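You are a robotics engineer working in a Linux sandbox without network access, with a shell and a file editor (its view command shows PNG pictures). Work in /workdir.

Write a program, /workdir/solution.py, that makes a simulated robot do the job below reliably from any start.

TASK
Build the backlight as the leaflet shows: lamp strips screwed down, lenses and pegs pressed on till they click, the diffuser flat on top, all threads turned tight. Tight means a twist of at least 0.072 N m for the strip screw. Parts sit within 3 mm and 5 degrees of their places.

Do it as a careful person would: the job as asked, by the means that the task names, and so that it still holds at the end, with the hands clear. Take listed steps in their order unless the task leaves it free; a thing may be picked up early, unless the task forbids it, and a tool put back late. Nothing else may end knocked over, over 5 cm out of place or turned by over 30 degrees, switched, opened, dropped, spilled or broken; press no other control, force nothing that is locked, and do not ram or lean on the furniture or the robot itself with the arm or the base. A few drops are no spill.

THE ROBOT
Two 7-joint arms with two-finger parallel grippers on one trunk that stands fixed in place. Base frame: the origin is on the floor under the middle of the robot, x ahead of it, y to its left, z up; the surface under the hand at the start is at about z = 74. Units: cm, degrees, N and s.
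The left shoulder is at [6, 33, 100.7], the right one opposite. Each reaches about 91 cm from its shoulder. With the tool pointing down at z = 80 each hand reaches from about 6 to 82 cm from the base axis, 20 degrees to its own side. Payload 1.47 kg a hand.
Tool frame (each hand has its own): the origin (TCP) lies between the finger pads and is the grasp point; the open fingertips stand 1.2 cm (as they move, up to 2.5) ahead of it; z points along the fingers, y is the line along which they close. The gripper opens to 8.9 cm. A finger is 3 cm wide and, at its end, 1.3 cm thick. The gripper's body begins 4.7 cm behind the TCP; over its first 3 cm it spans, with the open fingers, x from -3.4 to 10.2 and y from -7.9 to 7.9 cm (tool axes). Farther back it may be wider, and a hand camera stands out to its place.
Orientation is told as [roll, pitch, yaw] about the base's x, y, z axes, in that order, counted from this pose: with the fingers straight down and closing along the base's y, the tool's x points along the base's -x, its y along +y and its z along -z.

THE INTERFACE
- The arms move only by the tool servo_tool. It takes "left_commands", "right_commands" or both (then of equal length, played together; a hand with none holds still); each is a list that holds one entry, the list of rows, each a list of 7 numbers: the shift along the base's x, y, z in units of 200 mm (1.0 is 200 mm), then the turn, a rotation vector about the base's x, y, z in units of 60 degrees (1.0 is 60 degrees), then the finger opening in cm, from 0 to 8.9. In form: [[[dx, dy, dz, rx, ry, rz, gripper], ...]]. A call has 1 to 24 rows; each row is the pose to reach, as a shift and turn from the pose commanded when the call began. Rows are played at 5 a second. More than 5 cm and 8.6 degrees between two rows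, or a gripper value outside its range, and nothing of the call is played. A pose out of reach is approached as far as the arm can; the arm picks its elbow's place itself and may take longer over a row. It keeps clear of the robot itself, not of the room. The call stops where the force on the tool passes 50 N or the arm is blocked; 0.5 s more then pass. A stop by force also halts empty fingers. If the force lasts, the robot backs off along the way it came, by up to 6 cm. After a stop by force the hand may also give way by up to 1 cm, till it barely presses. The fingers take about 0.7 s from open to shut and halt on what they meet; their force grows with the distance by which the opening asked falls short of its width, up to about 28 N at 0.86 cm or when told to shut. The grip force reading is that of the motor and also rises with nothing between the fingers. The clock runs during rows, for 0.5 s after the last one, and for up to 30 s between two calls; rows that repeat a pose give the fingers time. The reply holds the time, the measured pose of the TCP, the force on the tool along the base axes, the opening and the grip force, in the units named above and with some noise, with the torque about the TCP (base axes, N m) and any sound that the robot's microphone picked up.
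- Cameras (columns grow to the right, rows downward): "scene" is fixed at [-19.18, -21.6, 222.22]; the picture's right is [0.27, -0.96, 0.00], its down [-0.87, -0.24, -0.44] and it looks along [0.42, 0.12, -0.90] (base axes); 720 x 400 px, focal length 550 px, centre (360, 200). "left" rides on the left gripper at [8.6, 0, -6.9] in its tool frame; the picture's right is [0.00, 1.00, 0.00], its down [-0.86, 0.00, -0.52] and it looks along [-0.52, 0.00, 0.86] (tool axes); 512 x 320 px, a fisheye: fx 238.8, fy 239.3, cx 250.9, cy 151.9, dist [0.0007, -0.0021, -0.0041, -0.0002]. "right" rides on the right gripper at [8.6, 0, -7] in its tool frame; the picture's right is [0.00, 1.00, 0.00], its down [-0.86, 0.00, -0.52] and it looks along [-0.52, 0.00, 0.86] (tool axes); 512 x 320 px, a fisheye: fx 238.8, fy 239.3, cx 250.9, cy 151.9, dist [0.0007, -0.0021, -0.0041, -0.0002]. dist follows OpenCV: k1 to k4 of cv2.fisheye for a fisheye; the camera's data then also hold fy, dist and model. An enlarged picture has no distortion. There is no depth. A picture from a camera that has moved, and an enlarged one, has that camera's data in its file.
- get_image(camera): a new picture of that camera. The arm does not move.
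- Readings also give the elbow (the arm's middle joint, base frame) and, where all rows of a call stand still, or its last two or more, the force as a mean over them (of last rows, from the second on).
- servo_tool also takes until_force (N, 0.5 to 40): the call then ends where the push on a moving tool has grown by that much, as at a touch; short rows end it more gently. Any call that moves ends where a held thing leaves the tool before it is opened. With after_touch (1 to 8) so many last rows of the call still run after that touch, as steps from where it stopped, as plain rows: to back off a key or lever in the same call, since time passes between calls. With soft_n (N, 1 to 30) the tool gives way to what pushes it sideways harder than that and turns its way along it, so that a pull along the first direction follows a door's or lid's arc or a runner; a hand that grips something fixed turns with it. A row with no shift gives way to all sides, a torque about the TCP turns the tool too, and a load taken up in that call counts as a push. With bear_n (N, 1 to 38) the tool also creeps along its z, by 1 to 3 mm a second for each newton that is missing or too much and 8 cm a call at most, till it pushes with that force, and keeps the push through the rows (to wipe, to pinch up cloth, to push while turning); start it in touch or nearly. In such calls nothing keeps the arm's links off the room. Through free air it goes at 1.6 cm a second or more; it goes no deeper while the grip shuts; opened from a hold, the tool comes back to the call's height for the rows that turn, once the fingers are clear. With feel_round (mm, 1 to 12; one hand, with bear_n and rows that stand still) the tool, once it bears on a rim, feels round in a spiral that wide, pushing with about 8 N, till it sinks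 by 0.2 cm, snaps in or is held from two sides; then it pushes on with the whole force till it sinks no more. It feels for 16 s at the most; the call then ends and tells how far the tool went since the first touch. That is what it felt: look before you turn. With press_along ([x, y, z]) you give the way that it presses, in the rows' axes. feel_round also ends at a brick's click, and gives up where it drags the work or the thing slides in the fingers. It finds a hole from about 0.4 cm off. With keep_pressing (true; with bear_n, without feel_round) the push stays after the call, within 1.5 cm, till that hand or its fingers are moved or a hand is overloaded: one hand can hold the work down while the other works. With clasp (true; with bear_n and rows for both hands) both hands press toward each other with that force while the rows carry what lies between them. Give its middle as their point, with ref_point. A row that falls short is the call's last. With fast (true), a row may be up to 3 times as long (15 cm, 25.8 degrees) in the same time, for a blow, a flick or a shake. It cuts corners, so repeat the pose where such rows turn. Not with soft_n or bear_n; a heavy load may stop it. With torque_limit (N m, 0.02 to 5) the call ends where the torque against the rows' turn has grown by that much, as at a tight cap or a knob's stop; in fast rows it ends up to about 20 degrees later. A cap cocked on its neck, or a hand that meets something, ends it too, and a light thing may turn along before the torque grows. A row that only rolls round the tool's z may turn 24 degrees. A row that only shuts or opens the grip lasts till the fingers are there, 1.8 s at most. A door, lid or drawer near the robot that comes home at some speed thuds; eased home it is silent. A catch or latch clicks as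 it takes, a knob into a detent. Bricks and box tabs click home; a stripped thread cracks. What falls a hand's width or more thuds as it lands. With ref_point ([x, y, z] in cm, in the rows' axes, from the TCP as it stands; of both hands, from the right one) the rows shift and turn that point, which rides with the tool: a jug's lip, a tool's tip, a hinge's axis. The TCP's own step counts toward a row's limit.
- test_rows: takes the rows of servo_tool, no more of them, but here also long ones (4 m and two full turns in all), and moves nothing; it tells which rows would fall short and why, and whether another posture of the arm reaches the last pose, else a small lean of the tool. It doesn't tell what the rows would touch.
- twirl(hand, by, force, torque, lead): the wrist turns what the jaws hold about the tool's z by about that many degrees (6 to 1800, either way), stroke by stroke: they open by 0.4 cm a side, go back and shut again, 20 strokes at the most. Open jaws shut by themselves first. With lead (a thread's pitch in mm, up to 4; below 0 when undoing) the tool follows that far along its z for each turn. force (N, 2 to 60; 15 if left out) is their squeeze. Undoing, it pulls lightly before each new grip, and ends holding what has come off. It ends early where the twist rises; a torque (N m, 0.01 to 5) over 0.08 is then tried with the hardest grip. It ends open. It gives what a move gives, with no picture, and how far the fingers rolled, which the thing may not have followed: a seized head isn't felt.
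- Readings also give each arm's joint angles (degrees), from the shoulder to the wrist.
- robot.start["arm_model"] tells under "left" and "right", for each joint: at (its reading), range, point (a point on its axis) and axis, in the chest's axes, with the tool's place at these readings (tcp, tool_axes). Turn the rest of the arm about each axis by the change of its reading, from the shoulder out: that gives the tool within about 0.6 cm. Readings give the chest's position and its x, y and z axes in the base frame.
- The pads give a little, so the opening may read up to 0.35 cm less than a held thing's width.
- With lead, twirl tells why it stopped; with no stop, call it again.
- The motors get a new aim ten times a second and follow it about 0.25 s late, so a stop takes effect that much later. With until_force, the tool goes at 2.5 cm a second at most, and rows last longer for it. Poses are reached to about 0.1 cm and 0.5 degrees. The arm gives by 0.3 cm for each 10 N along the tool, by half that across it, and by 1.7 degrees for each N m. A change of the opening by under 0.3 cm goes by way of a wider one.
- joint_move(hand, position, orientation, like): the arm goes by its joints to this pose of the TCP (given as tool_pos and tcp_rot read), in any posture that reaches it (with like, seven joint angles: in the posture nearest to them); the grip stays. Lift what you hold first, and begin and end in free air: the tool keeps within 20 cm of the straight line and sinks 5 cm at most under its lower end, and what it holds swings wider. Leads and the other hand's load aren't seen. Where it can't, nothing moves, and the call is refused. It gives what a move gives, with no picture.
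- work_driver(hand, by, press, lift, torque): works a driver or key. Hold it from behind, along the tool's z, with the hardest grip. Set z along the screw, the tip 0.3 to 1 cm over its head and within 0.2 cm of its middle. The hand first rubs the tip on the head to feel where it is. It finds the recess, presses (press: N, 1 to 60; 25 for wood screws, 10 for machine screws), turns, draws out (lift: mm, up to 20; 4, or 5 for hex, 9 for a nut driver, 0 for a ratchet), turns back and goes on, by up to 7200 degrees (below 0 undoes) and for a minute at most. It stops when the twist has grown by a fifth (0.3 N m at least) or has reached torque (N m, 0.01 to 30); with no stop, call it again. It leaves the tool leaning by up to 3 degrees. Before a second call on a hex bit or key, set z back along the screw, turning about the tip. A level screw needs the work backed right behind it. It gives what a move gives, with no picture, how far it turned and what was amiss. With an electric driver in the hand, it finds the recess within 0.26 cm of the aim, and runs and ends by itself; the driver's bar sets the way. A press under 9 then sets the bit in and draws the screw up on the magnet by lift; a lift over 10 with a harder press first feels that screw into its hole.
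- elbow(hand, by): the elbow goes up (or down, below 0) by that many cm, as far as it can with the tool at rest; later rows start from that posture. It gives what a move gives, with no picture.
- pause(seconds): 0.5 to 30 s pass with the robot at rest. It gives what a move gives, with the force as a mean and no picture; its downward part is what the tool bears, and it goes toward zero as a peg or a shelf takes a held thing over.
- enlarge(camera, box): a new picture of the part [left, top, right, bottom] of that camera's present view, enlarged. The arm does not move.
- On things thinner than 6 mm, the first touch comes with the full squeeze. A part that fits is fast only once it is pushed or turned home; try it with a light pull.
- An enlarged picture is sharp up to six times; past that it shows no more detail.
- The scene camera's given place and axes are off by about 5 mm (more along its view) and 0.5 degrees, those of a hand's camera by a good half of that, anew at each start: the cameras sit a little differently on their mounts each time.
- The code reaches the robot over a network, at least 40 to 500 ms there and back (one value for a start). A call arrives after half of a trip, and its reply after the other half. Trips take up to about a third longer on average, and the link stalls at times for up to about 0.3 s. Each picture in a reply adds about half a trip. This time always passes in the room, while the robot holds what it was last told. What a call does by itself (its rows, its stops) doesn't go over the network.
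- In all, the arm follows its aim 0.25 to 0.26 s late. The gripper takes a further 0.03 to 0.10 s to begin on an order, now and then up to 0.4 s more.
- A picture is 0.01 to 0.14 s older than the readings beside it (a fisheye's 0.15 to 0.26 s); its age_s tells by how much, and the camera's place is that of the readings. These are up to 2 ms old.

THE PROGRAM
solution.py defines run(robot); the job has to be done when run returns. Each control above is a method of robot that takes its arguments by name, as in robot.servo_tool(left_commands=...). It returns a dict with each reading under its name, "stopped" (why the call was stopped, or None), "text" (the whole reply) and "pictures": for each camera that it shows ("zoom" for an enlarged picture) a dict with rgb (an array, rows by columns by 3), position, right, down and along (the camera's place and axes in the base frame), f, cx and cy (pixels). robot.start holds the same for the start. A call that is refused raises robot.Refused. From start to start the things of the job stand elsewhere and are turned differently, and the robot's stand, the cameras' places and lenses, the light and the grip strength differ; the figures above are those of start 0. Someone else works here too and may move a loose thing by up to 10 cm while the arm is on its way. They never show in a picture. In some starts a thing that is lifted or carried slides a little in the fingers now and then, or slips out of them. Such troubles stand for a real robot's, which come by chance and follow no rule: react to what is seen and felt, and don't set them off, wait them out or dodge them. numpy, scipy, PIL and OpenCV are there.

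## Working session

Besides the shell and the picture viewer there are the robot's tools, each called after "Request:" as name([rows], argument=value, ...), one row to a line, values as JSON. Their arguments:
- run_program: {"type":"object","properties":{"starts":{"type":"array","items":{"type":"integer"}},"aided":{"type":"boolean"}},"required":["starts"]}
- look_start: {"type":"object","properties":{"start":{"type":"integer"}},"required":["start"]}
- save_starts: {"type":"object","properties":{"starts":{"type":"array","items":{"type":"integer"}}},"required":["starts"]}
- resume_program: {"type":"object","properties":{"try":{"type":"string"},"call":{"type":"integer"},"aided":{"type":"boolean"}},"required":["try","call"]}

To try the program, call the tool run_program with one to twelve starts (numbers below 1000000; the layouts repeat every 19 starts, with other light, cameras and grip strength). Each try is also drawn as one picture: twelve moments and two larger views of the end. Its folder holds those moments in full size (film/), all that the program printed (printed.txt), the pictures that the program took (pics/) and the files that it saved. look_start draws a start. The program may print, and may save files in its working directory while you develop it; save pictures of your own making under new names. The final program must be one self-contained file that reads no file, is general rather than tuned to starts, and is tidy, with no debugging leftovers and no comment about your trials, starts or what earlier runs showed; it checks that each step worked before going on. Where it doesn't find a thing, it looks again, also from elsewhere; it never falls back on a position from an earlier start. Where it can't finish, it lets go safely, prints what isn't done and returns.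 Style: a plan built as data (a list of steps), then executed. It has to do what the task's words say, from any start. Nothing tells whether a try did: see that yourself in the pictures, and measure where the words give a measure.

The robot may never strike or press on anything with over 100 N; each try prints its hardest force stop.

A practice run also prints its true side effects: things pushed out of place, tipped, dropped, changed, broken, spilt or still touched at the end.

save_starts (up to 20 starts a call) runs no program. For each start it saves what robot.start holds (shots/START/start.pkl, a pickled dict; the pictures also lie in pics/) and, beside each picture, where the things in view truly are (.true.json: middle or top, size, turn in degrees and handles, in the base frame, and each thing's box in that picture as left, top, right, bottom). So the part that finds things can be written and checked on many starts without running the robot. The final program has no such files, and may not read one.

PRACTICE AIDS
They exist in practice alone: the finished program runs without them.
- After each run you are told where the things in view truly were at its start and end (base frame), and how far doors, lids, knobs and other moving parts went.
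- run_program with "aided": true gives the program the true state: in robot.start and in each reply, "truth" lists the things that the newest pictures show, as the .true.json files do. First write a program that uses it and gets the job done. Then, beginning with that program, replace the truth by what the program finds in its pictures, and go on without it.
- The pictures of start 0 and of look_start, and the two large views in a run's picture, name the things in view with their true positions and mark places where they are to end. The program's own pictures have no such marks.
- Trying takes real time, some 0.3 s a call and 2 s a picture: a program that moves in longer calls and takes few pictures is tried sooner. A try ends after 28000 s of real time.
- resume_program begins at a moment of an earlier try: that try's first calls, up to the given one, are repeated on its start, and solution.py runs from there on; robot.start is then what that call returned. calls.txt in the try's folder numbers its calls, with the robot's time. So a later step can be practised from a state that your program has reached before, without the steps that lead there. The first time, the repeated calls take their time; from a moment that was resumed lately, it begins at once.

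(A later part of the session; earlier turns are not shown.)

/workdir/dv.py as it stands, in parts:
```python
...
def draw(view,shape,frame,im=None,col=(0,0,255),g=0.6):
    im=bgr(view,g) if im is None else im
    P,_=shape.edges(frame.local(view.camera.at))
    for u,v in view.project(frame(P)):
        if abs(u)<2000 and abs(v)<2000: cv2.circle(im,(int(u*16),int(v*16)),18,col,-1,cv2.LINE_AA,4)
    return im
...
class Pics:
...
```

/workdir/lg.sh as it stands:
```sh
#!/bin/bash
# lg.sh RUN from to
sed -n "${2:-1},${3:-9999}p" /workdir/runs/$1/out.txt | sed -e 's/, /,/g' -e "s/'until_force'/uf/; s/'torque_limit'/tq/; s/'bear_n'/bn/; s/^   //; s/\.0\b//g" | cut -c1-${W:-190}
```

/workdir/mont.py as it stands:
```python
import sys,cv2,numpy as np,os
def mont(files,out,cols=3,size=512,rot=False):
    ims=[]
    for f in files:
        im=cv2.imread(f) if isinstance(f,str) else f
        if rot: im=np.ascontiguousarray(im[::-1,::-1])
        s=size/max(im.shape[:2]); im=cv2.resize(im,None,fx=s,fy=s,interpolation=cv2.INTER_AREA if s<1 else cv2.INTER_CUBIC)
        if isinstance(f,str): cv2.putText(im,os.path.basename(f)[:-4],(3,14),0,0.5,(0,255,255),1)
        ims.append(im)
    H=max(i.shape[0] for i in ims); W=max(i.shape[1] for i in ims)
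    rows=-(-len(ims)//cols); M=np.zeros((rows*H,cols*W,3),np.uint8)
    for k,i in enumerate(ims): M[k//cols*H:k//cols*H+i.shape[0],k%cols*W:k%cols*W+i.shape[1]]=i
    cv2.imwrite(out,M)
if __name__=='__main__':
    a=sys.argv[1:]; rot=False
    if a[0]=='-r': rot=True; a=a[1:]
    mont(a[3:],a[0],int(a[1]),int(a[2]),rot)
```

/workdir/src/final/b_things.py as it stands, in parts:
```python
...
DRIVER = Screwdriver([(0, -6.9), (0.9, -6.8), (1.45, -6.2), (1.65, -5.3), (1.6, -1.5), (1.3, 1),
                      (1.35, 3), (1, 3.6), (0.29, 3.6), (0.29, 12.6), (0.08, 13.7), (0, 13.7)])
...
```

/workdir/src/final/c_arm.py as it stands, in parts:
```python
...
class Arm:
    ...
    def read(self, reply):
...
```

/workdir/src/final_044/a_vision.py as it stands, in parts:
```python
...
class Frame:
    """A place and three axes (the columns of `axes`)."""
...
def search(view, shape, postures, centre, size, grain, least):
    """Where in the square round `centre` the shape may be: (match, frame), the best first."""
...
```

```bash
cd /workdir; R=runs/045_start107; wc -l $R/out.txt; grep -n "MISHAP\|RECOVER\|^==\|STOP.*force\|unwind\|FORCE\|DROP" $R/out.txt | cut -c1-200 | tail -40; cat src/t20.py src/drops.py
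```

```text
373 runs/045_start107/out.txt
1:== find the pan and set the cameras right ()
12:== lay a lamp strip on its pins (4.5,)
39:== lay a lamp strip on its pins (-4.5,)
66:== start a screw by hand (4.5,)
104:   unwind left [-75.1, 14.2, 125.7, 143.9, -24.0, 27.0, 17.6] [11.0, -11.3, 41.8, 144.2, 16.5, 25.8, -11.9] [34.07, -2.7, 90.34, -0.1, -19.2, -51.7] [0.01, -0.06, 0.04, -0.1, -0.0, 0.1] None
128:== start a screw by hand (-4.5,)
153:== spin a screw down (4.5,)
190:== spin a screw down (-4.5,)
227:== turn a screw tight (4.5,)
254:X DROPPED driver
255:!! MISHAP turn a screw tight test drop 
260:== turn a screw tight (4.5,)
267:!! MISHAP turn a screw tight it was moved while the hand came 
272:== turn a screw tight (4.5,)
280:!! MISHAP turn a screw tight the left arm fell short 
285:== turn a screw tight (4.5,)
292:!! MISHAP turn a screw tight it was moved while the hand came 
297:== turn a screw tight (4.5,)
304:!! MISHAP turn a screw tight it was moved while the hand came 
309:== turn a screw tight (4.5,)
316:!! MISHAP turn a screw tight it was moved while the hand came 
321:== turn a screw tight (4.5,)
329:!! MISHAP turn a screw tight the left arm fell short 
334:== turn a screw tight (4.5,)
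342:!! MISHAP turn a screw tight the left arm fell short 
347:== turn a screw tight (4.5,)
355:!! MISHAP turn a screw tight the left arm fell short 
360:== turn a screw tight (4.5,)
368:!! MISHAP turn a screw tight the left arm fell short 
def dev_filter(job,plan):
    if int(job.robot.start['left_tool_pos'][0]*100)%3==0:
        po=Arm.point; n=[1]
        def point(s,tip,target):
            po(s,tip,target)
            if n[0] and s.load is DRIVER:
                n[0]=0; s.shift(Z*-0.5,step=0.15,until_force=2); s.release(5.5); s.shift(Z*3); log('X DROPPED driver'); raise Mishap('test drop')
        Arm.point=point
    return plan
def force_drops(job,counts,p,seed):
    rng=np.random.default_rng(seed); fo=Arm.follow
    def follow(s,stops,**o):
        P=np.array([s.pose,*stops]); d=np.r_[0,np.cumsum(np.linalg.norm(np.diff(P[:,:3],axis=0),axis=1)+1e-6)]
        if counts.get(s.load,0)>0 and d[-1]>8 and 'until_force' not in o and rng.uniform()<p:
            counts[s.load]-=1; x=rng.uniform()*d[-1]; n=np.searchsorted(d,x)
            at=np.array([np.interp(x,d,c) for c in P.T]); fo(s,list(P[1:n])+[at],**o)
            load,g=s.load,s.grip; s.release(min(OPEN,s.opening+1.5)); s.set_grip(g); s.load=load
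            log('X DROPPED',name_of(load),s.side,s.pose)
            s.check_load(True)
        return fo(s,stops,**o)
    Arm.follow=follow
```

```bash
cd /workdir; W=260 ./lg.sh 045_start107 250 292; python3 - <<'E'
from dv import *
P=Pics('045_start107')
ids=sorted(P.d); print(ids[-8:])
f=[x for x in P.fits if x[1]=='DRIVER'][-8:]
ims=[]
for tag,n,ii,at,ax in f[-6:]:
    print(tag,ii,at.round(1)); ims.append(draw(P[ii[-1]],DRIVER,Frame(at,ax)))
cv2.imwrite('tmp.png',np.hstack([cv2.resize(i,(512,512)) for i in ims[-3:]]))
E
```

```text
bit [0.52,0.64,0.7,0.76,0.65,0.65]
aim [-0.1,0.29,19.65] 0.22
pointed 4 [0,0.06,-0.01]
> r {uf: 2} [42.64,-15.22,95.59,0.8,-0.4,90.8] F [0.9,-0.6,0.6] w 2.96 STOP
X DROPPED driver
!! MISHAP turn a screw tight test drop 
> r {uf: 5} [42.71,-15.13,101.54,0.8,-0.4,91.2] F [0.6,0.3,0] w 5.48 
locate PAN [81] [0.82] [38.09,-15.34,74.9] y-88.3 t0
sight PAN_MARKS [82] [0.96] [38.12,-15.33,74.9] y-88.3 t0 d [0.03,0.01,0]
orange 0.72
== turn a screw tight (4.5,)
locate DRIVER [84] [0.63] [53.35,-25.49,74.72] y174.2 t0
sight DRIVER [85] [0.82] [51.84,-24.59,74.72] y168.6 t0 d [-1.51,0.9,0]
sight DRIVER [85] [0.01] [54.92,-25.01,74.72] y-8.3 t0 d [1.57,0.47,0]
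ends DRIVER [85] [0.82] [51.84,-24.59,74.72] y168.6 t0
hold right [0,0,1.8] 180 10.68
sight DRIVER [86] [-0.15] [51.49,-24.6,74.72] y168.6 t0 d [-0.35,-0.01,0]
!! MISHAP turn a screw tight it was moved while the hand came 
> r {uf: 5} [51.93,-24.81,82.94,-0,-0.1,-11.2] F [-0.4,0.7,1.1] w 4.2 
locate PAN [87] [0.81] [38.22,-15.3,74.9] y-88.3 t0
sight PAN_MARKS [88] [0.96] [38.2,-15.31,74.9] y-88.3 t0 d [-0.02,-0.01,0]
orange 0.74
== turn a screw tight (4.5,)
locate DRIVER [90] [0.68] [53.4,-25.59,74.27] y173.7 t3
sight DRIVER [91] [0.8] [51.95,-24.61,74.27] y168.5 t3 d [-1.45,0.97,0]
sight DRIVER [91] [-0.03] [55.04,-24.99,74.27] y-9.4 t3 d [1.64,0.6,0]
ends DRIVER [91] [0.8] [51.95,-24.61,74.27] y168.5 t3
hold left [-2.5,0,1.8] 0 11.87
SHORT [51.7,-21.26,85.29,0.2,-2.5,-191.2] [54.63,-25.16,79.46,0.01,-2.59,-191.47] [44.9,70.1,19,26.6,-16.1,86.3,-138] ['left hand out of reach,approached as far as the arm can: row 12 (row 12: the arm is stretched; short by 2 cm and 0 degrees)']
backed out [43.29,7.14,96.73,-0.1,-2,-105.6] [43.11,6.98,96.7,-0.2,-1.8,-105.7]
!! MISHAP turn a screw tight the left arm fell short 
> l {uf: 5} [43.22,7.09,99.86,-0.1,-1.9,-105.9] F [-0.5,0.3,-1.5] w 4.18 
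locate PAN [92] [0.83] [38.23,-15.37,74.9] y-88.2 t0
sight PAN_MARKS [93] [0.96] [38.2,-15.36,74.9] y-88.3 t0 d [-0.03,0.01,0]
orange 0.7
== turn a screw tight (4.5,)
locate DRIVER [95] [0.67] [53.16,-25.5,74.72] y174.2 t0
sight DRIVER [96] [0.82] [51.93,-24.62,74.72] y168.5 t0 d [-1.22,0.88,0]
sight DRIVER [96] [0.02] [55,-24.99,74.72] y-8.8 t0 d [1.85,0.51,0]
ends DRIVER [96] [0.82] [51.93,-24.62,74.72] y168.5 t0
hold right [0,0,1.8] 180 10.89
sight DRIVER [97] [-0.11] [51.57,-24.33,74.72] y168.5 t0 d [-0.36,0.29,0]
!! MISHAP turn a screw tight it was moved while the hand came 
[125, 126, 127, 128, 129, 130, 131, 132]
sight [124] [ 55.  -25.4  73.9]
ends [124] [ 51.9 -24.6  73.9]
locate [128] [ 53.1 -25.5  74.7]
sight [129] [ 51.9 -24.6  74.7]
sight [129] [ 55.  -25.   74.7]
ends [129] [ 51.9 -24.6  74.7]
```

View /workdir/tmp.png

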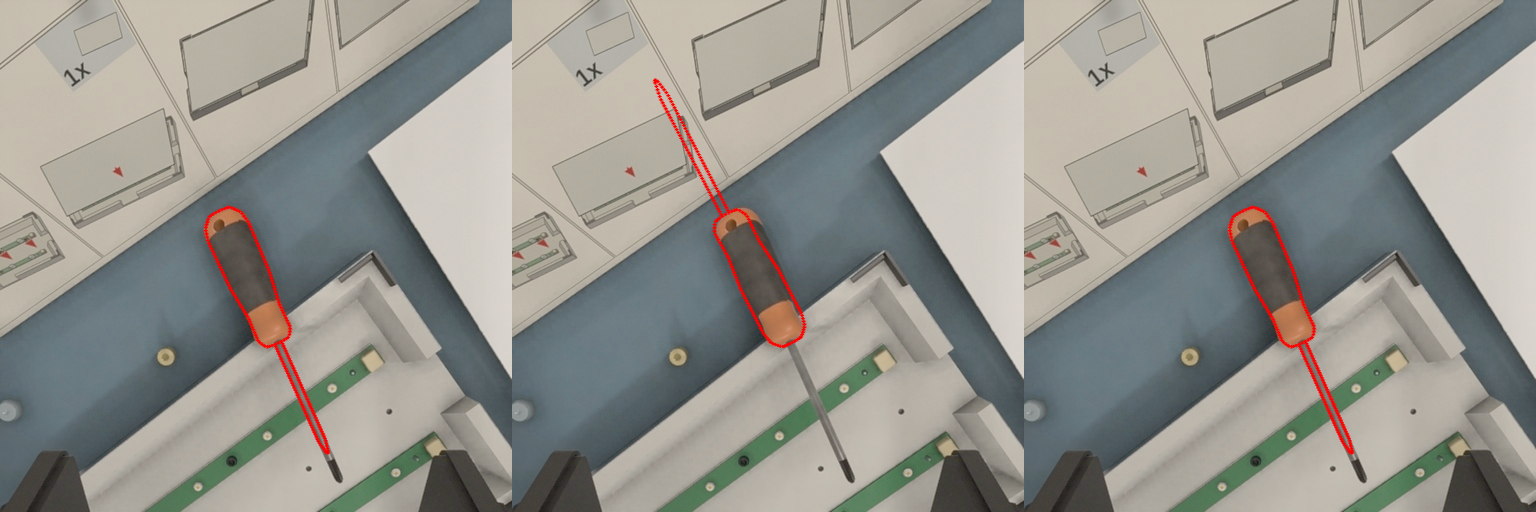

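```bash
cd /workdir; for s in 105 109; do n=$(grep -n "X DROPPED" runs/045_start$s/out.txt | head -1 | cut -d: -f1); echo "--- $s"; W=170 ./lg.sh 045_start$s $n $((n+36)) | grep -v "PAN"; done
```

```text
--- 105
X DROPPED driver
!! MISHAP turn a screw tight test drop 
> r {uf: 5} [42.81,-24.99,101.56,2.5,-0.4,77.5] F [0.8,-0.2,-0.5] w 5.5 
orange 1.5
> r {uf: 4} [40.71,-20.42,95.48,-14.1,-0.5,19.2] F [-0.3,0,-0.4] w 5.66 
settled 1 [-0.02,-0.05,-0.01,0.1,-0.27,-0.15]
> r {uf: 3} [40.82,-20.72,93.95,-14.1,-1.2,19.8] F [-0.4,0.1,0.7] w 5.66 
settled 5 [-0.02,-0.04,-0.02,0.1,-0.17,-0.05]
grasp 3.38 [3.2] [-0.01,0,5.73]
> r {uf: 4.5} [40.82,-20.68,94.05,-14,-0.3,19.8] F [-0.5,-0.4,-0.7] w 3.38 STOP
> r {uf: 4.5} [40.94,-20.63,94.04,-14,-0.7,19.8] F [-1.5,-0.6,0.1] w 3.38 
!! RECOVER it does not come loose 
== turn a screw tight (4.5,)
locate DRIVER [84] NONE
locate DRIVER [85] NONE
locate DRIVER [86] NONE
locate DRIVER [87] NONE
locate DRIVER [88] NONE
locate DRIVER [89] NONE
locate DRIVER [90] NONE
locate DRIVER [91] NONE
locate DRIVER [92] NONE
locate DRIVER [93] NONE
locate DRIVER [94] NONE
locate DRIVER [95] NONE
locate DRIVER [96] [0.54] [59.39,25.94,74.72] y-16.7 t0
sight DRIVER [97] [-0.13] [58.63,25.96,74.72] y-15.2 t0 d [-0.76,0.02,0]
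sight DRIVER [97] [-0.43] [59.99,27.43,74.72] y163.8 t0 d [0.6,1.49,0]
ends DRIVER [97] [-0.13] [58.63,25.96,74.72] y-15.2 t0
!! MISHAP turn a screw tight it is not where it was seen 
> l {uf: 5} [58.45,19.09,101.95,0.3,-19,82.1] F [0.9,-0.1,0.5] w 8.87 
orange 1.52
> r {uf: 4} [40.81,-19.87,95.37,-14.6,0,19.8] F [0.3,0,-1] w 5.61 
--- 109
X DROPPED driver
!! MISHAP turn a screw tight test drop 
> r {uf: 5} [44.31,-22.16,101.36,1,-1,81.1] F [0.5,0.7,-0.1] w 5.48 
orange 1.6
> r {uf: 4} [39.48,-22.15,95.69,-3.7,-12.7,18.5] F [-0.3,-0.7,0.3] w 5.71 
settled 4 [0.01,-0.03,-0.01,0.22,0.03,-0.09]
> r {uf: 3} [39.88,-22.16,93.97,-4,-12.9,18.3] F [-0.1,0.2,-0.2] w 5.71 
settled 1 [0.03,-0.02,0,0.22,0.03,0.01]
grasp 3.41 [3.2] [0.02,0,5.7]
> r {uf: 4.5} [39.75,-22.11,94.11,-3.5,-12.7,18.2] F [-0.1,0,-0.7] w 3.41 STOP
> r {uf: 4.5} [39.74,-22.11,94.11,-3.5,-12.7,18.2] F [0.3,0,-1.6] w 3.41 
!! RECOVER it does not come loose 
== turn a screw tight (4.5,)
locate DRIVER [82] NONE
locate DRIVER [83] NONE
locate DRIVER [84] NONE
locate DRIVER [85] NONE
locate DRIVER [86] NONE
locate DRIVER [87] NONE
locate DRIVER [88] NONE
locate DRIVER [89] NONE
locate DRIVER [90] NONE
locate DRIVER [91] NONE
locate DRIVER [92] NONE
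locate DRIVER [93] NONE
locate DRIVER [94] NONE
locate DRIVER [95] NONE
locate DRIVER [96] NONE
locate DRIVER [97] NONE
locate DRIVER [98] NONE
!! MISHAP turn a screw tight it was not found 
> r {uf: 5} [55.3,-54.07,104.68,-0.3,-18.8,-120.4] F [0.8,0,0] w 8.86 
orange 1.56
```

```bash
cd /workdir; for s in 104; do n=$(grep -n "MISHAP" runs/045_start$s/out.txt | head -1 | cut -d: -f1); echo "--- $s"; W=150 ./lg.sh 045_start$s $((n-12)) $((n+130)) | grep -v "PAN\|settled\|sight\|pointed\|^bit\|^aim\|> r {bn\|> r {uf: 2}"; done;  n=$(grep -n "MISHAP" runs/045_start108/out.txt | head -1 | cut -d: -f1); W=220 ./lg.sh 045_start108 $((n-22)) $((n+4))
```

```text
--- 104
REFUSED right [58.66,-6.4,89.04,0,-18.9,-22.3] [11.7,21.7,21.6,106.9,-32.8,46,75.2] [64.17,-8.92,77.12,0,0,160] right hand would fall short: row 9,10,
REFUSED right [58.66,-6.4,89.04,0,-18.9,-22.3] [11.7,21.7,21.6,106.9,-32.8,46,75.2] [64.17,-8.92,77.12,0,0,170] right hand would fall short: row 9,10,
grasp right fit yaw -90 lean 0 at [0,0,2.28] play 0.8 cost 0.27 crowd 0.2 refused 2
   fits [(0,0.81),(4,0.83),(180,0.52)]
hover screw [81,82] [0.91,0.72] [64.16,-8.91,74.84] y0 t0 d [-0.01,0.01,0]
> r {uf: 4} [64.22,-8.95,78.71,-0.1,-0.1,-90.1] F [-0.2,0.1,0.1] w 1.7 
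> r {uf: 3} [64.22,-8.96,77.18,0.2,0.3,-90.1] F [0,0,-0.1] w 1.7 
grasp 0.86 [0.88] [-0.02,0,2.37]
> r {uf: 4.5} [64.18,-8.88,80.16,0.3,-0.1,-89.8] F [-0.3,0.4,-0.1] w 0 
!! MISHAP start a screw by hand the right hand lost what it held 
> r {uf: 5} [64.13,-8.9,80.13,0.3,-0.1,-89.8] F [-0.1,-1,0.6] w 0 STOP stopped in row 1 (right hand): the held thing left the tool; the commanded pose
> r {uf: 5} [64.28,-8.92,83.26,0.3,-0.1,-89.8] F [-0.3,0,0.7] w 0 
scan screw [85] [0.81] [58.94,-11.29,74.49] y117.2 t69
scan peg [86] [0.81] [59.19,-8.46,74.66] y-140 t90
== start a screw by hand (-4.5,)
identify screw [89] [0.86] [58.92,-11.3,74.49] y116.7 t69
grasp right hand over yaw -63.32 lean 0 at [-2.34,-0,2.08] play 0.4 cost 4.02 crowd 3.68 refused 0
   fits [(69,0.7),(73,0.68),(111,0.29),(104,0.32)]
hover screw [89,90] [0.82,0.55] [58.9,-11.27,74.49] y115.9 t69 d [-0.02,0.03,0]
> r {uf: 4} [59.91,-13.33,78.16,-0.2,-0.2,-63.4] F [0,-0.1,0.4] w 0.91 
> r {uf: 3} [59.91,-13.36,76.63,0.3,0,-63.4] F [-0.2,0.4,-0.3] w 0.91 
grasp 0.41 [0.47] [-1.82,-0,2.04]
> r {uf: 4.5} [59.65,-12.92,79.45,-0.3,0.1,-63.3] F [-0.3,0.2,0.2] w 0.41 
meeting [0,0.03,0]
> l {uf: 4} [46.4,-3.08,94.91,0.6,24.3,90.1] F [-0.3,-0.8,-0.1] w 1.26 
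> l {uf: 3} [46.3,-3.71,93.55,0.6,24.4,90.2] F [-0.1,-0.3,1.3] w 1.26 
grasp 0.9 [0.88] [-1.24,-0,2.24]
held screw [93] [0.68] [42.04,-14.93,79.06] y81.2 t0 d [0.06,-0.03,0]
> l {uf: 3} [41.96,-13.63,78.46,0.2,0,81.8] F [-0.5,-0.3,-0.5] w 0.9 
> l {uf: 3} [41.97,-13.64,77.98,-0.1,0.3,81.9] F [0.5,-0.2,1.2] w 0.9 STOP
touch [0.02,-0.06,0.47]
> l {bn: 4} [42.57,-15.88,77.95,0,0,-51.4] F [-1.8,0.4,2.6] w 0.9 
> l {bn: 4} [40.72,-14.54,77.9,-0.3,0.5,-198.2] F [-1.6,2.3,5.8] w 0.9 
pull -0.4 [40.72,-14.52,77.91]
pull -0.2 [40.78,-14.51,78.29]
elbow left [4.8,57.5,67.9,94,-57.1,69.3,-111.8] [33.5,34.8,24.4,97.3,-17.9,51.6,-132.7]
identify screw [94] [0.95] [41.96,-14.86,75.72] y0 t0
grasp left fit yaw -110 lean 0 at [0,0,2.28] play 0.8 cost 0.17 crowd 0.17 refused 0
   fits [(0,0.83),(4,0.83),(180,0.54)]
hover screw [94,95] [0.77,0.73] [41.93,-14.94,75.72] y0 t0 d [-0.03,-0.07,0]
> l {uf: 4} [42.11,-14.96,79.45,0.1,-0.2,-110] F [0,-0.6,-0.7] w 1.64 
> l {uf: 3} [41.91,-15,77.91,-0.2,0.4,-110] F [-0.1,-0.1,-1] w 1.64 
grasp 0.85 [0.88] [-0.02,0,2.23]
> l {uf: 4.5} [41.95,-14.78,77.96,0,-0.2,-109.9] F [-1,2.2,0.5] w 0.85 STOP
> l {uf: 4.5} [41.98,-14.89,77.95,0.1,-0.2,-109.9] F [0.4,1.9,-0.3] w 0.85 
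-- done; call 331 t 789 rt 1178
== spin a screw down (4.5,)
> l {uf: 4} [51.09,-14.51,79.32,-0.1,0.5,98] F [0.7,0.7,-0.1] w 1.71 
> l {uf: 3} [50.9,-14.65,77.8,-0.2,-0.2,98.1] F [-0.5,0.3,0.5] w 1.71 
> l {uf: 1.5} [51.01,-14.74,77.62,0,0.1,98.4] F [-0.7,-0.4,0.6] w 1.71 STOP
spin [0.01,0.02,2.53] w 0.88 [-0.4,-0.1,-0.1]
> l {bn: 2} [50.94,-14.79,77.58,-0.1,0,-192.1] F [-1.7,2,0.9] w 0.88 
> l {uf: 1.5} [50.94,-14.74,77.62,-0.1,0.2,98.4] F [0.2,0.4,0.4] w 1.66 STOP
spin [-0.01,0,2.53] w 0.9 [1.8,-0.1,1.2]
> l {bn: 2} [50.89,-14.74,77.6,0,0.1,-191.9] F [1.2,-0.4,1.2] w 0.9 
> l {uf: 1.5} [50.98,-14.77,77.62,0.2,-0.1,98.2] F [1.2,-0.4,0.6] w 1.69 STOP
spin [-0.02,0,2.51] w 0.92 [0.2,0.7,-0.1]
> l {bn: 2} [50.98,-14.79,77.6,0,0.1,-191.8] F [0.2,1.2,2] w 0.92 
> l {uf: 1.5} [50.98,-14.81,77.62,0.1,-0.2,98.4] F [-0.1,-0.2,-0.4] w 1.68 STOP
spin [-0,-0.04,2.52] w 0.89 [0.3,0.3,0.3]
> l {bn: 2} [50.97,-14.78,77.6,0.1,0.1,-191.5] F [0.7,0.3,2] w 0.89 
> l {uf: 1.5} [51.01,-14.74,77.61,-0.2,0.2,98.2] F [-0.4,-0.8,0.3] w 1.72 STOP
spin [0.04,0.02,2.53] w 0.88 [0.1,-0.3,0]
> l {bn: 2} [50.99,-14.75,77.6,0.3,0,-191.6] F [0.7,-0.1,-0.2] w 0.88 
> l {uf: 1.5} [51.04,-14.76,77.61,0.1,0.2,98.3] F [-0.4,-0.6,0] w 1.7 STOP
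spin [0.04,0.02,2.51] w 0.87 [-1.6,0.7,0]
> l {bn: 2} [51,-14.75,77.6,0,0.3,-192.1] F [0.2,-0.4,0.1] w 0.87 
> l {uf: 1.5} [51.04,-14.69,77.62,0.1,0.2,98.5] F [1.3,0,1.2] w 1.63 STOP
spin [0.05,0.08,2.53] w 0.89 [0.1,-0.5,-1.2]
> l {bn: 2} [50.99,-14.73,77.61,0.1,-0.3,-191.8] F [-1.1,1.5,1.4] w 0.89 
-- done; call 410 t 930.6 rt 1322
== spin a screw down (-4.5,)
> l {uf: 4} [41.97,-14.91,79.3,0,0,92] F [-0.6,-0.5,-0.5] w 1.63 
> l {uf: 3} [42.04,-14.79,77.86,0,0,91.6] F [0.1,0.3,0.1] w 1.63 
> l {uf: 1.5} [41.99,-14.9,77.6,0,0,92] F [0.3,-0.9,-0.8] w 1.63 STOP
spin [0.01,-0.04,2.53] w 0.94 [-0.3,0.5,1]
> l {bn: 2} [42,-14.91,77.6,0,0.2,-198] F [-0.6,1.4,1.4] w 0.88 
> l {uf: 1.5} [42.03,-14.84,77.57,0.1,0.2,92] F [-0.7,-0.8,0.8] w 1.68 STOP
spin [0.03,-0.01,2.52] w 0.89 [-0.9,0.1,1]
> l {bn: 2} [41.95,-14.81,77.6,0,0.1,-198.2] F [0.5,0.3,-0.7] w 0.89 
> l {uf: 1.5} [41.9,-14.76,77.6,0,0.1,91.9] F [0.3,0.3,0.6] w 1.68 STOP
spin [-0.06,0.06,2.55] w 0.94 [0.9,0.2,0.5]
> l {bn: 2} [41.95,-14.86,77.62,-0.1,0,-198.6] F [-2,3.3,2.1] w 0.94 
> l {uf: 1.5} [42.04,-14.82,77.59,0,0,92] F [-1.3,0.8,-0.4] w 1.69 STOP
spin [0.02,-0.01,2.55] w 0.87 [-0.7,-1,0.8]
> l {bn: 2} [42.02,-14.83,77.6,-0.1,0.3,-198.1] F [0.5,-1.1,0.4] w 0.87 
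> l {uf: 1.5} [42,-14.83,77.6,0.1,0.3,92] F [0.3,0,0.1] w 1.64 STOP
spin [0.01,0.01,2.54] w 0.89 [1.2,-0.2,-0.9]
> l {bn: 2} [42,-14.83,77.61,0,0.2,-198.4] F [-0.2,0.4,3.1] w 0.89 
> l {uf: 1.5} [42.04,-14.91,77.59,0.1,-0.1,92.1] F [0.2,0.3,1.3] w 1.68 STOP
spin [0.03,-0.06,2.53] w 0.88 [-0.7,0.1,-0.2]
> l {bn: 2} [42.08,-14.86,77.63,0.1,0,-198.1] F [3.3,0.4,0.8] w 0.88 
> l {uf: 1.5} [41.95,-14.87,77.61,-0.1,0.1,92.1] F [-0.7,-0.4,0.5] w 1.71 STOP
spin [-0,-0.01,2.53] w 0.88 [1.9,0.7,0.9]
> l {bn: 2} [41.97,-14.83,77.61,-0.1,0.3,-198.1] F [-0.9,0.7,2.3] w 0.88 
-- done; call 485 t 1072.7 rt 1495
== turn a screw tight (4.5,)
elbow left [17.1,44.4,46.2,93.2,-36.8,58.4,-123.2] [38,35.5,18.3,94.7,-13.8,51.9,-136.5]
locate DRIVER [100] [0.76] [46.17,8.29,76.01] y-0.1 t0
ends DRIVER [101] [0.78] [46.19,8.32,76.01] y-0.2 t0
hold left [0,0,1.8] 0 6.88
hold left [0,0,1.8] 0 9.33
sight DRIVER [76] [0.14] [41.32,3.34,75.99] y-0.5 t0 d [0.14,-0.04,0]
long DRIVER [75,76] [0.82,0.16] [41.11,3.35,75.48] y-0.3 t2
> l {uf: 4} [41.19,3.4,78.69,0.1,2,-0.3] F [0,0.9,-0.4] w 4.22 
settled 2 [-0.05,-0.02,-0.03,0.3,-0.06,-0]
> l {uf: 3} [41.26,3.24,77.26,0.4,2.4,-0.3] F [-0.3,-0.1,-0.3] w 4.22 
settled 1 [-0.01,-0.03,0.02,-0.1,0.14,-0]
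grasp 3.32 [3.2] [-0.02,0,1.78]
> l {uf: 4.5} [41.1,3.42,80.23,0.1,2,-0.3] F [-0.3,0.6,-0.9] w 3.32 
> r {uf: 4} [39.97,-3.06,98.41,24.9,0.3,-0.1] F [-0.1,0.7,-0.2] w 5.7 
settled 2 [0.02,-0.03,-0.05,-0.04,-0.04,0.25]
> r {uf: 3} [40.02,-2.3,97.08,25,0.3,0.4] F [-0.6,1.1,0.8] w 5.7 
settled 5 [-0.04,0.03,-0.05,-0.04,-0.04,-0.25]
grasp 2.98 [3.2] [-0.03,0,5.76]
sight MIDDLE_HOLES [77] [0.97] [42.36,-20.45,74.87] y-90.2 t0 d [0.02,0.14,0]
> r {uf: 2} [42.4,-20.77,94.96,-0.3,0.1,18.8] F [-0.6,-0.1,-1] w 2.98 
> r {uf: 2} [42.42,-20.72,94.77,-0.3,0.1,18.9] F [1.1,-0.8,0.5] w 2.98 STOP
bit [0.59,0.77,0.8,0.76,0.65,0.6]
aim [-0.13,-0.03,19.9] 0.44
pointed 1 [0.05,0.03,-0.01]
> r {uf: 2} [46.79,-20.5,95.63,-0.1,-0.4,81.7] F [-0.1,0.2,-1.3] w 2.98 
X DROPPED driver
!! MISHAP turn a screw tight test drop 
> r {uf: 5} [46.94,-20.64,101.54,-0.1,-0.4,81.7] F [0.4,0.4,0.1] w 5.46 
locate PAN [79] [0.86] [42.27,-20.41,74.87] y-90.6 t0
sight PAN_MARKS [80] [0.9] [42.3,-20.43,74.87] y-90.6 t0 d [0.04,-0.02,0]
orange 0.58
```

```bash
cd /workdir; grep -n "MISHAP\|RECOVER\|X DROP" runs/045_start{104,108,99,105,109}/out.txt | cut -c6-140; for n in $(grep -n "MISHAP.*\(met something\|not get tight\)" runs/045_start104/out.txt | cut -d: -f1); do echo; W=130 ./lg.sh 045_start104 $((n-7)) $n ; done;  n=$(grep -n "MISHAP.*click" runs/045_start108/out.txt | head -1 | cut -d: -f1); W=240 ./lg.sh 045_start108 $((n-18)) $((n+10)) | grep -v settled
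```

```text
045_start104/out.txt:187:!! MISHAP start a screw by hand the right hand lost what it held 
045_start104/out.txt:338:X DROPPED driver
045_start104/out.txt:339:!! MISHAP turn a screw tight test drop 
045_start104/out.txt:357:!! MISHAP turn a screw tight the fingers met something 
045_start104/out.txt:375:!! MISHAP turn a screw tight the fingers met something 
045_start104/out.txt:517:!! MISHAP turn a screw tight it does not get tight 
045_start108/out.txt:236:X DROPPED driver
045_start108/out.txt:237:!! MISHAP turn a screw tight test drop 
045_start108/out.txt:514:!! MISHAP press a lens on it did not click 
045_start99/out.txt:235:X DROPPED driver
045_start99/out.txt:236:!! MISHAP turn a screw tight test drop 
045_start105/out.txt:246:X DROPPED driver
045_start105/out.txt:247:!! MISHAP turn a screw tight test drop 
045_start105/out.txt:259:!! RECOVER it does not come loose 
045_start105/out.txt:277:!! MISHAP turn a screw tight it is not where it was seen 
045_start105/out.txt:289:!! RECOVER it does not come loose 
045_start109/out.txt:235:X DROPPED driver
045_start109/out.txt:236:!! MISHAP turn a screw tight test drop 
045_start109/out.txt:248:!! RECOVER it does not come loose 
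045_start109/out.txt:267:!! MISHAP turn a screw tight it was not found 
045_start109/out.txt:279:!! RECOVER it does not come loose 

sight DRIVER [110] [0.21] [41.99,-25.15,76.31] y46.1 t1 d [-0.05,-0.14,0]
long DRIVER [109,110] [0.79,0.19] [42.04,-25.06,76.42] y46.1 t2
> r {uf: 4} [43.63,-23.43,79.5,-0.2,2.4,46.1] F [1,-0.3,0.3] w 4.16 
settled 2 [0.02,0.04,0.05,-0.29,0.29,-0.03]
> r {uf: 3} [43.52,-23.46,78.1,-0.2,2.5,46] F [0,0,0.4] w 4.16 
settled 1 [0.03,-0.04,0.03,0.21,-0.31,0.07]
grasp 2.72 [3.2] [-2,0,1.78]
!! MISHAP turn a screw tight the fingers met something 

sight DRIVER [116] [0.21] [41.77,-24.92,76.48] y44.8 t2 d [-0.05,-0.14,0]
long DRIVER [115,116] [0.78,0.17] [41.83,-24.83,76.51] y45 t3
> r {uf: 4} [43.39,-23.28,79.56,0,3.2,45.1] F [0.2,-0.9,-0.6] w 4.22 
settled 2 [-0,0.01,-0.04,-0.05,-0.04,0.28]
> r {uf: 3} [43.28,-23.28,78.21,0,3.4,44.8] F [-0.2,-0.9,0.8] w 4.22 
settled 1 [-0.04,0.02,-0.02,-0.05,-0.04,-0.32]
grasp 2.8 [3.2] [-2.01,-0,1.82]
!! MISHAP turn a screw tight the fingers met something 

pointed 1 [0.02,-0,-0]
> r {uf: 2} [50.82,-14.85,95.6,-1.1,4.8,87.2] F [0.1,-0.4,0.5] w 2.97 STOP
touched [-0.03,4.52,0.55]
> r {bn: 8,tq: 0.14} [50.8,-14.87,95.34,-1,4.7,62.3] F [0.7,-0.7,0.6] w 2.97 STOP
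stroke 24.8 True depth 0.36 [-0.08,4.54,0.29] [0.7,-0.7,0.6]
> r {bn: 8,tq: 0.14} [50.82,-14.79,95.22,-0.6,4.4,41.6] F [-0.6,0.8,6.2] w 2.97 
again 45.5 False
!! MISHAP turn a screw tight it does not get tight 
> r {uf: 3} [59.69,-21.22,76.88,-0.4,0.2,150] F [0.1,-0.1,-0.7] w 2.54 
grasp 1.81 [1.76] [-0.04,-0,2.46]
> r {uf: 4.5} [59.8,-21.27,79.74,-0.2,-0.1,150] F [0.1,-0.6,0.1] w 1.81 
sight LED [132] [0.99] [37.75,-30.33,75.33] y-90.6 t0 d [-0.08,-0.03,0]
sight lens [133] [0.22] [37.72,-30.31,79.24] y-60.7 t0 d [-0.05,0.03,0]
held lens [133] [0.22] [37.72,-30.31,79.24] y-60.7 t0 d [-0.05,0.03,0]
> r {uf: 3} [37.8,-30.27,78.45,0.1,0.1,89.3] F [-0.2,0.3,0.4] w 1.81 
> r {uf: 3} [37.78,-30.36,77.92,-0.2,-0.4,89.3] F [-0.1,0.7,-0.6] w 1.81 STOP
touch [-0.02,-0.04,0.05]
> r {bn: 8} [37.82,-30.34,77.84,-0.3,-0.4,89.3] F [-1.8,0.8,5.8] w 1.81 
pressed [0.02,-0.02,-0.03]
> r {bn: 13} [37.85,-30.34,77.83,-0.3,-0.4,89.3] F [-4.6,-0.4,14.2] w 1.81 
pressed [0.05,-0.02,-0.04]
> r {bn: 14,'feel_round': 3} [38.15,-30.25,77.88,-0.1,-0.3,88.4] F [-0.7,-0.8,3.2] w 1.81  the right tool went since the first touch: [0.3,0.1,0.01]
pressed [0.35,0.07,0.01]
!! MISHAP press a lens on it did not click 
> r {uf: 5} [38.1,-30.3,80.69,-0.2,-0.3,89.4] F [0.1,-1.2,-0.2] w 1.81 
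> r {uf: 3} [42.48,-11.9,79.03,0.1,0,30.3] F [0.2,-0.4,0] w 1.81 
> r {uf: 2} [42.5,-11.87,77.69,0.1,0,30.3] F [-0.2,-0.3,-0.2] w 1.81 STOP
locate PAN [134] [0.85] [42.46,-20.25,74.87] y-90.3 t0
sight PAN_MARKS [135] [0.9] [42.48,-20.26,74.87] y-90.4 t0 d [0.02,-0.01,0]
scan lens [138] [0.56] [46.7,-34.98,75.75] y-89 t90
== press a lens on ((10,-4.5),)
identify lens [140] [0.74] [42.24,-11.85,75.21] y0 t0
grasp right fit yaw 120 lean 0 at [0,0,2.42] play 0.8 cost 0 crowd 0 refused 0
sight lens [141] [0.75] [42.41,-11.83,75.21] y0 t0 d [0.17,0.02,0]
```

```bash
cd /workdir; W=130 ./lg.sh 045_start104 376 600 | grep "^stroke\|^again\|^aim\|^==\|MISHAP\|^grasp\|^hold"; echo; for s in 95 97 98 99 105 106 108 109 113; do echo $s $(grep "stroke\|again" runs/045_start$s/out.txt | awk '{printf "%s:%s%s ", substr($1,1,1), int($2), substr($3,1,1)}'); done; echo; grep -h "touch \[\|pressed" runs/045_start108/out.txt | tr -d '\n' | sed 's/  */ /g' | cut -c1-900
```

```text
== turn a screw tight (4.5,)
hold right [0,0,1.8] 0 7.95
grasp 3.28 [3.2] [-0.01,0,1.82]
hold left [0,0,1.8] 0 10.47
grasp 3.28 [3.2] [-0.03,-0,1.79]
grasp 2.99 [3.2] [0.02,-0,5.65]
aim [-0.07,0.51,19.8] 0.44
stroke 132.02 False depth 0.04 [-0.18,4.85,0.61] [-0.2,0.7,6]
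aim [-0.01,0.45,19.81] 0.01
stroke 131.7 False depth 0.47 [-0.24,4.91,0.18] [0.8,-0.1,8]
aim [0.51,0.34,19.8] -0.01
stroke 131.55 False depth 0.49 [-0.45,4.72,0.16] [0.7,1.9,7.2]
aim [1.14,0.01,19.76] -0.03
stroke 131.85 False depth 0.27 [0.06,4.67,0.38] [-0.6,0.1,6.9]
aim [0.97,-0.07,19.74] -0.02
stroke 131.69 False depth 0.47 [-0.27,4.87,0.18] [-0.3,1.2,8]
aim [1.43,-0.18,19.72] -0.02
stroke 132.1 False depth 0.26 [-0.02,4.59,0.39] [-0.3,0.6,7.4]
aim [1.38,-0.26,19.69] -0.04
stroke 132.11 False depth 0.08 [-0.12,4.82,0.57] [-0.1,1.2,7.9]
aim [1.33,-0.21,19.71] 0.03
stroke 132.09 False depth 0.47 [-0.5,4.96,0.18] [0.7,1.7,8.6]
aim [1.52,-0.39,19.66] -0.05
stroke 131.71 False depth -0.31 [-0.32,4.98,0.96] [0.8,1.9,8]
aim [1.79,-0.46,20.07] 0.41
stroke 24.8 True depth 0.36 [-0.08,4.54,0.29] [0.7,-0.7,0.6]
again 45.5 False
!! MISHAP turn a screw tight it does not get tight 
grasp 3.32 [3.2] [0.06,0,1.75]
== turn a screw tight (4.5,)
hold left [0,0,1.8] 0 12.52
grasp 3.3 [3.2] [-0.02,0,1.79]
grasp 2.93 [3.2] [-0,0,5.65]
aim [-0.24,0.39,19.66] 0.31
stroke 132.21 False depth 0.09 [-0.22,4.67,0.56] [-0.4,-0.2,8.3]
aim [-0.39,0.29,19.67] 0.01
stroke 131.61 False depth 0.07 [-0.13,4.83,0.58] [-0.3,-0.7,7.7]
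aim [-0.47,0.25,19.68] 0.01
stroke 132.02 False depth 0.08 [-0.24,4.84,0.57] [0.1,-1,9.2]
aim [-0.46,0.2,19.67] -0.01
stroke 17.93 True depth 0.37 [-0.06,4.53,0.28] [0.7,0.1,0.2]
again 23.33 True
== turn a screw tight (-4.5,)
aim [-0.61,0.13,19.64] -0.02

95 s:131F s:131F s:95T a:100T s:131F s:131F s:132F s:36T a:41T
97 s:23T a:29T s:52T a:59T
98 s:132F s:131F s:132F s:91T a:97T s:131F s:131F s:131F s:131F s:131F s:19T a:25T
99 s:30T a:35T s:47T a:54T
105 s:132F s:131F s:129T a:132T s:23T a:28T
106 s:131F s:59T a:64T s:33T a:38T
108 s:21T a:27T s:132F s:131F s:131F s:92T a:96T
109 s:8T a:13T s:19T a:24T
113 s:132F s:132F s:86T a:90T s:82T a:86T

 touch [-0.1, -0.01, 0.63] touch [-0.0, 0.03, 0.36] touch [0.01, -0.0, 0.04] touch [0.0, 0.02, 0.02] touch [-0.01, 0.01, -0.01] touch [0.0, 0.03, -0.01] touch [0.01, -0.04, -0.03] touch [0.02, -0.01, 0.03] touch [-0.03, 0.04, 0.04] touch [-0.02, -0.04, 0.05] pressed [0.02, -0.02, -0.03] pressed [0.05, -0.02, -0.04] pressed [0.35, 0.07, 0.01] touch [0.02, 0.0, 0.01] touch [-0.07, 0.02, 0.49] pressed [-0.05, -0.02, 0.28] pressed [-0.05, -0.02, -0.01] touch [0.03, 0.05, 0.46] pressed [0.04, 0.02, 0.25] pressed [0.03, 0.02, -0.1] touch [-0.01, -0.01, 0.6] pressed [-0.0, -0.01, 0.25] pressed [0.02, -0.01, -0.09] touch [0.07, 0.01, 0.52] pressed [0.08, -0.0, 0.32] pressed [0.08, 0.01, 0.01]
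```

```bash
cd /workdir; python3 - <<'E'
import re,glob,numpy as np
for f in sorted(glob.glob('runs/045_start*/out.txt')):
    t=open(f).read(); s=int(re.search(r'start(\d+)',f)[1])
    out=[]
    for m in re.finditer(r'bit (\[.*?\])\n\s+aim (\[.*?\]) (\S+)\n.*?touched (\[.*?\]).*?stroke (\S+) (\w+) depth (\S+) (\[.*?\])',t,re.S):
        b=eval(m[1]); a=eval(m[2]); to=np.array(eval(m[4])); e=np.array(eval(m[8])); l=4.5*np.sign(to[1])
        out.append('%s%s z%.2f(%+.2f,%+.2f)>%.2f(%+.2f,%+.2f)'%('L' if l>0 else 'R',m[6][0],0.65-to[2],to[0],to[1]-l,float(m[7]),e[0],e[1]-l))
    if s in (98,104,95,108): print(s,' | '.join(out))
E
```

```text
104 LF z0.01(-0.00,+0.10)>0.04(-0.18,+0.35) | LF z0.03(+0.05,+0.11)>0.47(-0.24,+0.41) | LF z0.11(-0.10,-0.12)>0.49(-0.45,+0.22) | LF z0.11(+0.08,-0.02)>0.27(+0.06,+0.17) | LF z0.04(-0.06,+0.08)>0.47(-0.27,+0.37) | LF z0.06(+0.02,-0.10)>0.26(-0.02,+0.09) | LF z0.03(+0.05,-0.01)>0.08(-0.12,+0.32) | LF z0.46(-0.20,-0.03)>0.47(-0.50,+0.46) | LF z-0.40(+0.07,-0.10)>-0.31(-0.32,+0.48) | LT z0.10(-0.03,+0.02)>0.36(-0.08,+0.04) | LF z0.06(-0.07,-0.07)>0.09(-0.22,+0.17) | LF z0.05(+0.04,+0.07)>0.07(-0.13,+0.33) | LF z0.08(-0.04,+0.05)>0.08(-0.24,+0.34) | LT z0.27(+0.18,-0.10)>0.37(-0.06,+0.03) | RT z0.11(-0.03,+0.01)>0.37(-0.01,+0.18)
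108 LT z0.10(+0.02,-0.05)>0.34(-0.06,+0.06) | RF z0.08(-0.05,-0.03)>0.05(-0.17,+0.35) | RF z0.05(+0.00,+0.16)>0.46(-0.12,+0.50) | RF z0.04(-0.08,-0.02)>0.04(-0.17,+0.35) | RT z0.23(+0.20,-0.07)>0.36(+0.15,+0.32)
95 LF z0.06(+0.00,+0.03)>0.06(-0.18,+0.35) | LF z0.08(+0.02,+0.12)>0.49(-0.07,+0.42) | LT z0.05(-0.00,-0.06)>0.36(+0.02,+0.31) | RF z0.05(-0.08,+0.07)>0.45(-0.42,+0.30) | RF z0.04(+0.04,+0.06)>0.45(-0.22,+0.33) | RF z0.09(-0.08,-0.03)>0.09(-0.25,+0.09) | RT z0.12(+0.10,-0.06)>0.38(-0.13,+0.00)
98 LF z0.07(-0.03,-0.05)>0.07(-0.28,+0.22) | LF z0.06(+0.03,+0.12)>0.09(-0.17,+0.33) | LF z0.03(-0.11,+0.09)>0.46(-0.48,+0.36) | LT z0.16(+0.08,-0.05)>0.37(-0.01,+0.27) | RF z0.07(-0.05,-0.03)>0.09(-0.21,+0.28) | RF z0.07(+0.04,+0.08)>0.11(-0.27,+0.26) | RF z0.05(-0.08,+0.09)>0.46(-0.28,+0.29) | RF z-0.23(-0.15,+0.04)>0.01(-0.13,+0.15) | RF z0.05(-0.06,-0.02)>0.10(-0.14,+0.19) | RT z0.21(+0.16,-0.03)>0.34(+0.07,-0.01)
```

```bash
cd /workdir; python3 - <<'E'
import re,glob,numpy as np
D=[]
for f in sorted(glob.glob('runs/0[34]*_start*/out.txt')):
    t=open(f).read()
    for m in re.finditer(r'touched (\[.*?\])\n.*?\n\s+stroke (\S+) (\w+) depth (\S+) (\[.*?\])',t):
        to=np.array(eval(m[1])); e=np.array(eval(m[5])); l=4.5*np.sign(to[1])
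        D.append((to[0],to[1]-l,0.65-to[2],m[3]=='True' and .22<float(m[4])<.55,float(m[2]),e[0],e[1]-l,float(m[4])))
D=np.array(D); print(len(D),D[:,3].mean())
ok=(D[:,2]>-0.1)&(D[:,2]<0.4); D=D[ok]
xs=[-.3,-.08,-.03,.03,.08,.3]
for j in range(5)[::-1]:
    print('y%+.2f'%xs[j],*['%2d/%2d'%(D[m,3].sum(),m.sum()) for i in range(5) for m in [(D[:,0]>=xs[i])&(D[:,0]<xs[i+1])&(D[:,1]>=xs[j])&(D[:,1]<xs[j+1])]],sep='   ')
F=D[(D[:,3]==0)&(D[:,7]<0.15)]; print(len(F),(F[:,5:7]-F[:,:2]).mean(0),(F[:,5:7]-F[:,:2]).std(0))
T=D[D[:,3]==1]; print(np.percentile(T[:,4],[10,25,50,75,90]), np.median(T[:,5:7],axis=0))
T=T[T[:,4]<40]; print(np.median(T[:,5:7],axis=0),T[:,5:7].std(0))
E
```

```text
133 0.47368421052631576
y+0.08    0/ 3    0/ 5    1/ 8    3/ 7    1/ 1
y+0.03    0/ 0    1/ 6    5/12    4/ 9    5/ 5
y-0.03    1/ 1    3/ 9    5/ 6    3/ 5    2/ 3
y-0.08    0/ 2    1/ 6    6/ 7    2/ 4   10/10
y-0.30    0/ 4    0/ 2    1/ 2    6/ 8    3/ 3
29 [-0.14034483  0.26344828] [0.06789864 0.06041671]
[17.998 23.63  42.91  62.75  88.496] [-0.04  0.13]
[-0.06  0.06] [0.07562298 0.06954737]
```

```bash
cd /workdir; python3 - <<'E'
import re,glob,numpy as np
R={}
for f in sorted(glob.glob('runs/0[34]*_start*/out.txt')):
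    L=open(f).read().split('\n')
    for i,l in enumerate(L):
        m=re.search(r'hover (\w+) \[.*?\] \[(\S+), (\S+)\] (\[.*?\]) y\S+ t(\d+) d (\[.*?\])',l)
        if not m: continue
        res=None
        for k in L[i+1:i+14]:
            if 'blocked' in k or 'identify' in k or 'hover' in k or 'MISHAP' in k: break
            if re.search(r'grasp [\d.]+ \[',k): res=True
            if res and "until_force': 4.5" in k: res='ok'; break
        R.setdefault((m[1],res=='ok'),[]).append((float(m[3]),eval(m[6])[2],float(m[2]),f[5:17],i))
for k,v in sorted(R.items()):
    a=np.array([x[:3] for x in v]); print(k,len(v),'like2',np.percentile(a[:,0],[0,1,5,25,50,75]).round(2),'dz',np.percentile(a[:,1],[0,1,5,50,95,100]).round(2))
    if k[1]: print('   ',sorted(v)[:5])
E
```

```text
('lens', False) 234 like2 [-3.46 -3.   -2.12  0.39  0.84  0.91] dz [-2.67 -2.24 -2.13 -0.28  0.59  3.25]
('lens', True) 179 like2 [-1.49  0.54  0.8   0.87  0.89  0.93] dz [-1.18 -0.29 -0.28  0.    0.    0.89]
    [(-1.49, 0.01, 0.87, '038_start10/', 69), (0.54, -1.18, 0.79, '044_start103', 470), (0.54, 0.0, 0.64, '045_start95/', 465), (0.55, 0.89, 0.86, '044_start103', 634), (0.68, 0.0, 0.79, '044_start100', 371)]
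('peg', False) 329 like2 [0.56 0.58 0.61 0.64 0.65 0.67] dz [-0.4  -0.02 -0.02  0.    0.01  0.03]
('peg', True) 110 like2 [0.52 0.59 0.63 0.76 0.84 0.86] dz [-0.35 -0.02 -0.02  0.    0.01  0.41]
    [(0.52, 0.0, 0.65, '044_start102', 500), (0.59, 0.0, 0.71, '038_start4/o', 130), (0.61, 0.0, 0.71, '038_start9/o', 146), (0.61, 0.41, 0.8, '045_start104', 808), (0.62, 0.0, 0.74, '038_start4/o', 232)]
('screw', False) 127 like2 [0.11 0.19 0.46 0.6  0.68 0.77] dz [-1.55 -1.34 -0.07  0.    0.01  1.5 ]
('screw', True) 101 like2 [0.41 0.49 0.57 0.66 0.74 0.81] dz [-0.69 -0.59 -0.55  0.    0.47  0.83]
    [(0.41, 0.0, 0.52, '045_start104', 118), (0.49, 0.0, 0.57, '044_start97/', 140), (0.5, -0.0, 0.8, '037_start18/', 135), (0.52, 0.0, 0.86, '038_start2/o', 163), (0.55, 0.0, 0.82, '045_start104', 198)]
```

```bash
cd /workdir; for f in runs/04[45]_start*/out.txt; do echo -n "${f:5:12}:$(grep -c 'hover peg' $f)/$(grep -c 'hover lens' $f)/$(grep -c 'hover screw' $f) "; done; echo; grep -h "unwind" runs/045_*/out.txt | cut -c1-230 | sed 's/, /,/g' | head -12; grep -h "^-- done" runs/045_start{95,97,98,99,106,113}/out.txt | awk '{print $4,$6,$8}' | awk 'NR%24==0'
```

```text
044_start100:4/9/3 044_start101:4/9/2 044_start102:4/8/2 044_start103:0/28/2 044_start105:5/8/2 044_start107:4/9/2 044_start110:4/8/3 044_start111:4/8/2 044_start113:0/0/13 044_start96/:4/8/2 044_start97/:1/22/3 044_start98/:0/0/3 045_start103:0/68/2 045_start104:8/8/5 045_start105:5/8/3 045_start106:4/8/3 045_start107:0/0/3 045_start108:4/9/2 045_start109:7/8/2 045_start113:5/8/4 045_start95/:4/9/2 045_start97/:7/9/6 045_start98/:7/8/2 045_start99/:4/8/2 
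   unwind left [-80.2,-37.0,108.9,96.8,17.4,66.1,71.3] [46.2,17.3,-2.0,96.8,-20.3,66.6,96.4] [50.77,-1.21,96.63,0.2,-19.2,43.6] [0.02,0.04,0.01,-0.2,0.1,0.3] None
   unwind right [-61.7,-27.8,80.7,123.0,12.7,54.3,59.0] [-3.3,-2.7,30.0,122.4,-20.0,56.1,83.6] [50.77,-16.82,96.68,-0.1,-18.8,-46.0] [0.05,0.0,-0.07,-0.1,0.1,-0.1] None
   unwind right [-53.8,-14.2,109.5,122.8,-3.7,61.4,118.8] [48.2,5.4,10.7,122.2,-18.6,63.9,130.6] [33.18,0.84,89.75,-0.3,-18.8,-61.5] [0.02,-0.07,-0.05,-0.1,0.3,-0.2] None
   unwind right [-86.9,-16.8,137.9,98.2,0.4,53.4,34.2] [53.6,13.2,2.8,97.6,-14.7,54.8,43.9] [42.71,14.91,101.49,-0.3,-19.1,19.5] [0.05,0.0,0.02,0.1,0.2,-0.1] None
   unwind left [-108.1,-15.9,144.1,95.8,28.5,63.3,-68.1] [31.4,13.4,10.6,96.6,14.9,59.7,-59.7] [46.94,-9.44,101.58,-0.2,-19.1,-94.7] [0.02,-0.04,-0.02,-0.0,0.1,-0.1] None
   unwind left [-58.8,-38.1,98.6,96.4,28.2,63.3,32.5] [79.1,13.2,-22.5,97.3,-11.3,59.1,57.6] [40.56,-14.45,101.88,-0.2,-19.0,-4.8] [0.03,0.01,0.05,-0.1,0.1,-0.1] None
   unwind left [-111.6,18.1,113.9,140.3,3.4,47.2,-91.9] [-10.1,-6.9,10.8,139.0,26.1,51.7,-109.3] [45.11,26.37,88.96,0.0,-19.0,-93.0] [0.03,0.03,0.01,-0.1,0.1,0.1] None
   unwind right [-84.6,48.9,102.5,136.7,-32.1,62.9,-77.6] [45.2,-9.9,-34.2,138.1,15.6,56.8,-116.3] [41.54,-20.19,89.95,-0.1,-19.2,118.7] [-0.01,-0.02,0.05,0.0,-0.2,-0.1] None
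   unwind right [175.4,-36.8,-105.1,101.9,-21.2,59.2,-53.8] [44.1,14.9,13.0,101.9,17.2,58.5,-79.2] [32.67,17.26,96.49,0.1,-19.2,127.3] [-0.03,0.02,-0.01,0.1,0.2,0.1] None
   unwind left [-75.1,14.2,125.7,143.9,-24.0,27.0,17.6] [11.0,-11.3,41.8,144.2,16.5,25.8,-11.9] [34.07,-2.7,90.34,-0.1,-19.2,-51.7] [0.01,-0.06,0.04,-0.1,-0.0,0.1] None
   unwind right [135.3,5.9,-104.8,110.0,-8.6,84.2,132.9] [53.1,-1.1,-19.6,109.4,-13.6,85.7,137.6] [43.51,-14.95,101.47,0.0,-19.0,-101.3] [-0.01,-0.01,0.0,-0.3,-0.1,0.0] None
   unwind left [-170.3,41.5,139.7,136.9,-25.9,78.6,25.5] [-44.0,-30.0,1.4,138.5,0.7,71.6,-0.2] [29.97,54.84,100.53,0.1,0.2,42.7] [-0.03,-0.04,0.0,-0.0,-0.1,0.1] None
891 1626.0 2231
1152 2038.7 2495
1125 2067.3 2651
887 1649.1 2198
928 1768.3 2520
991 1888.5 2362
```

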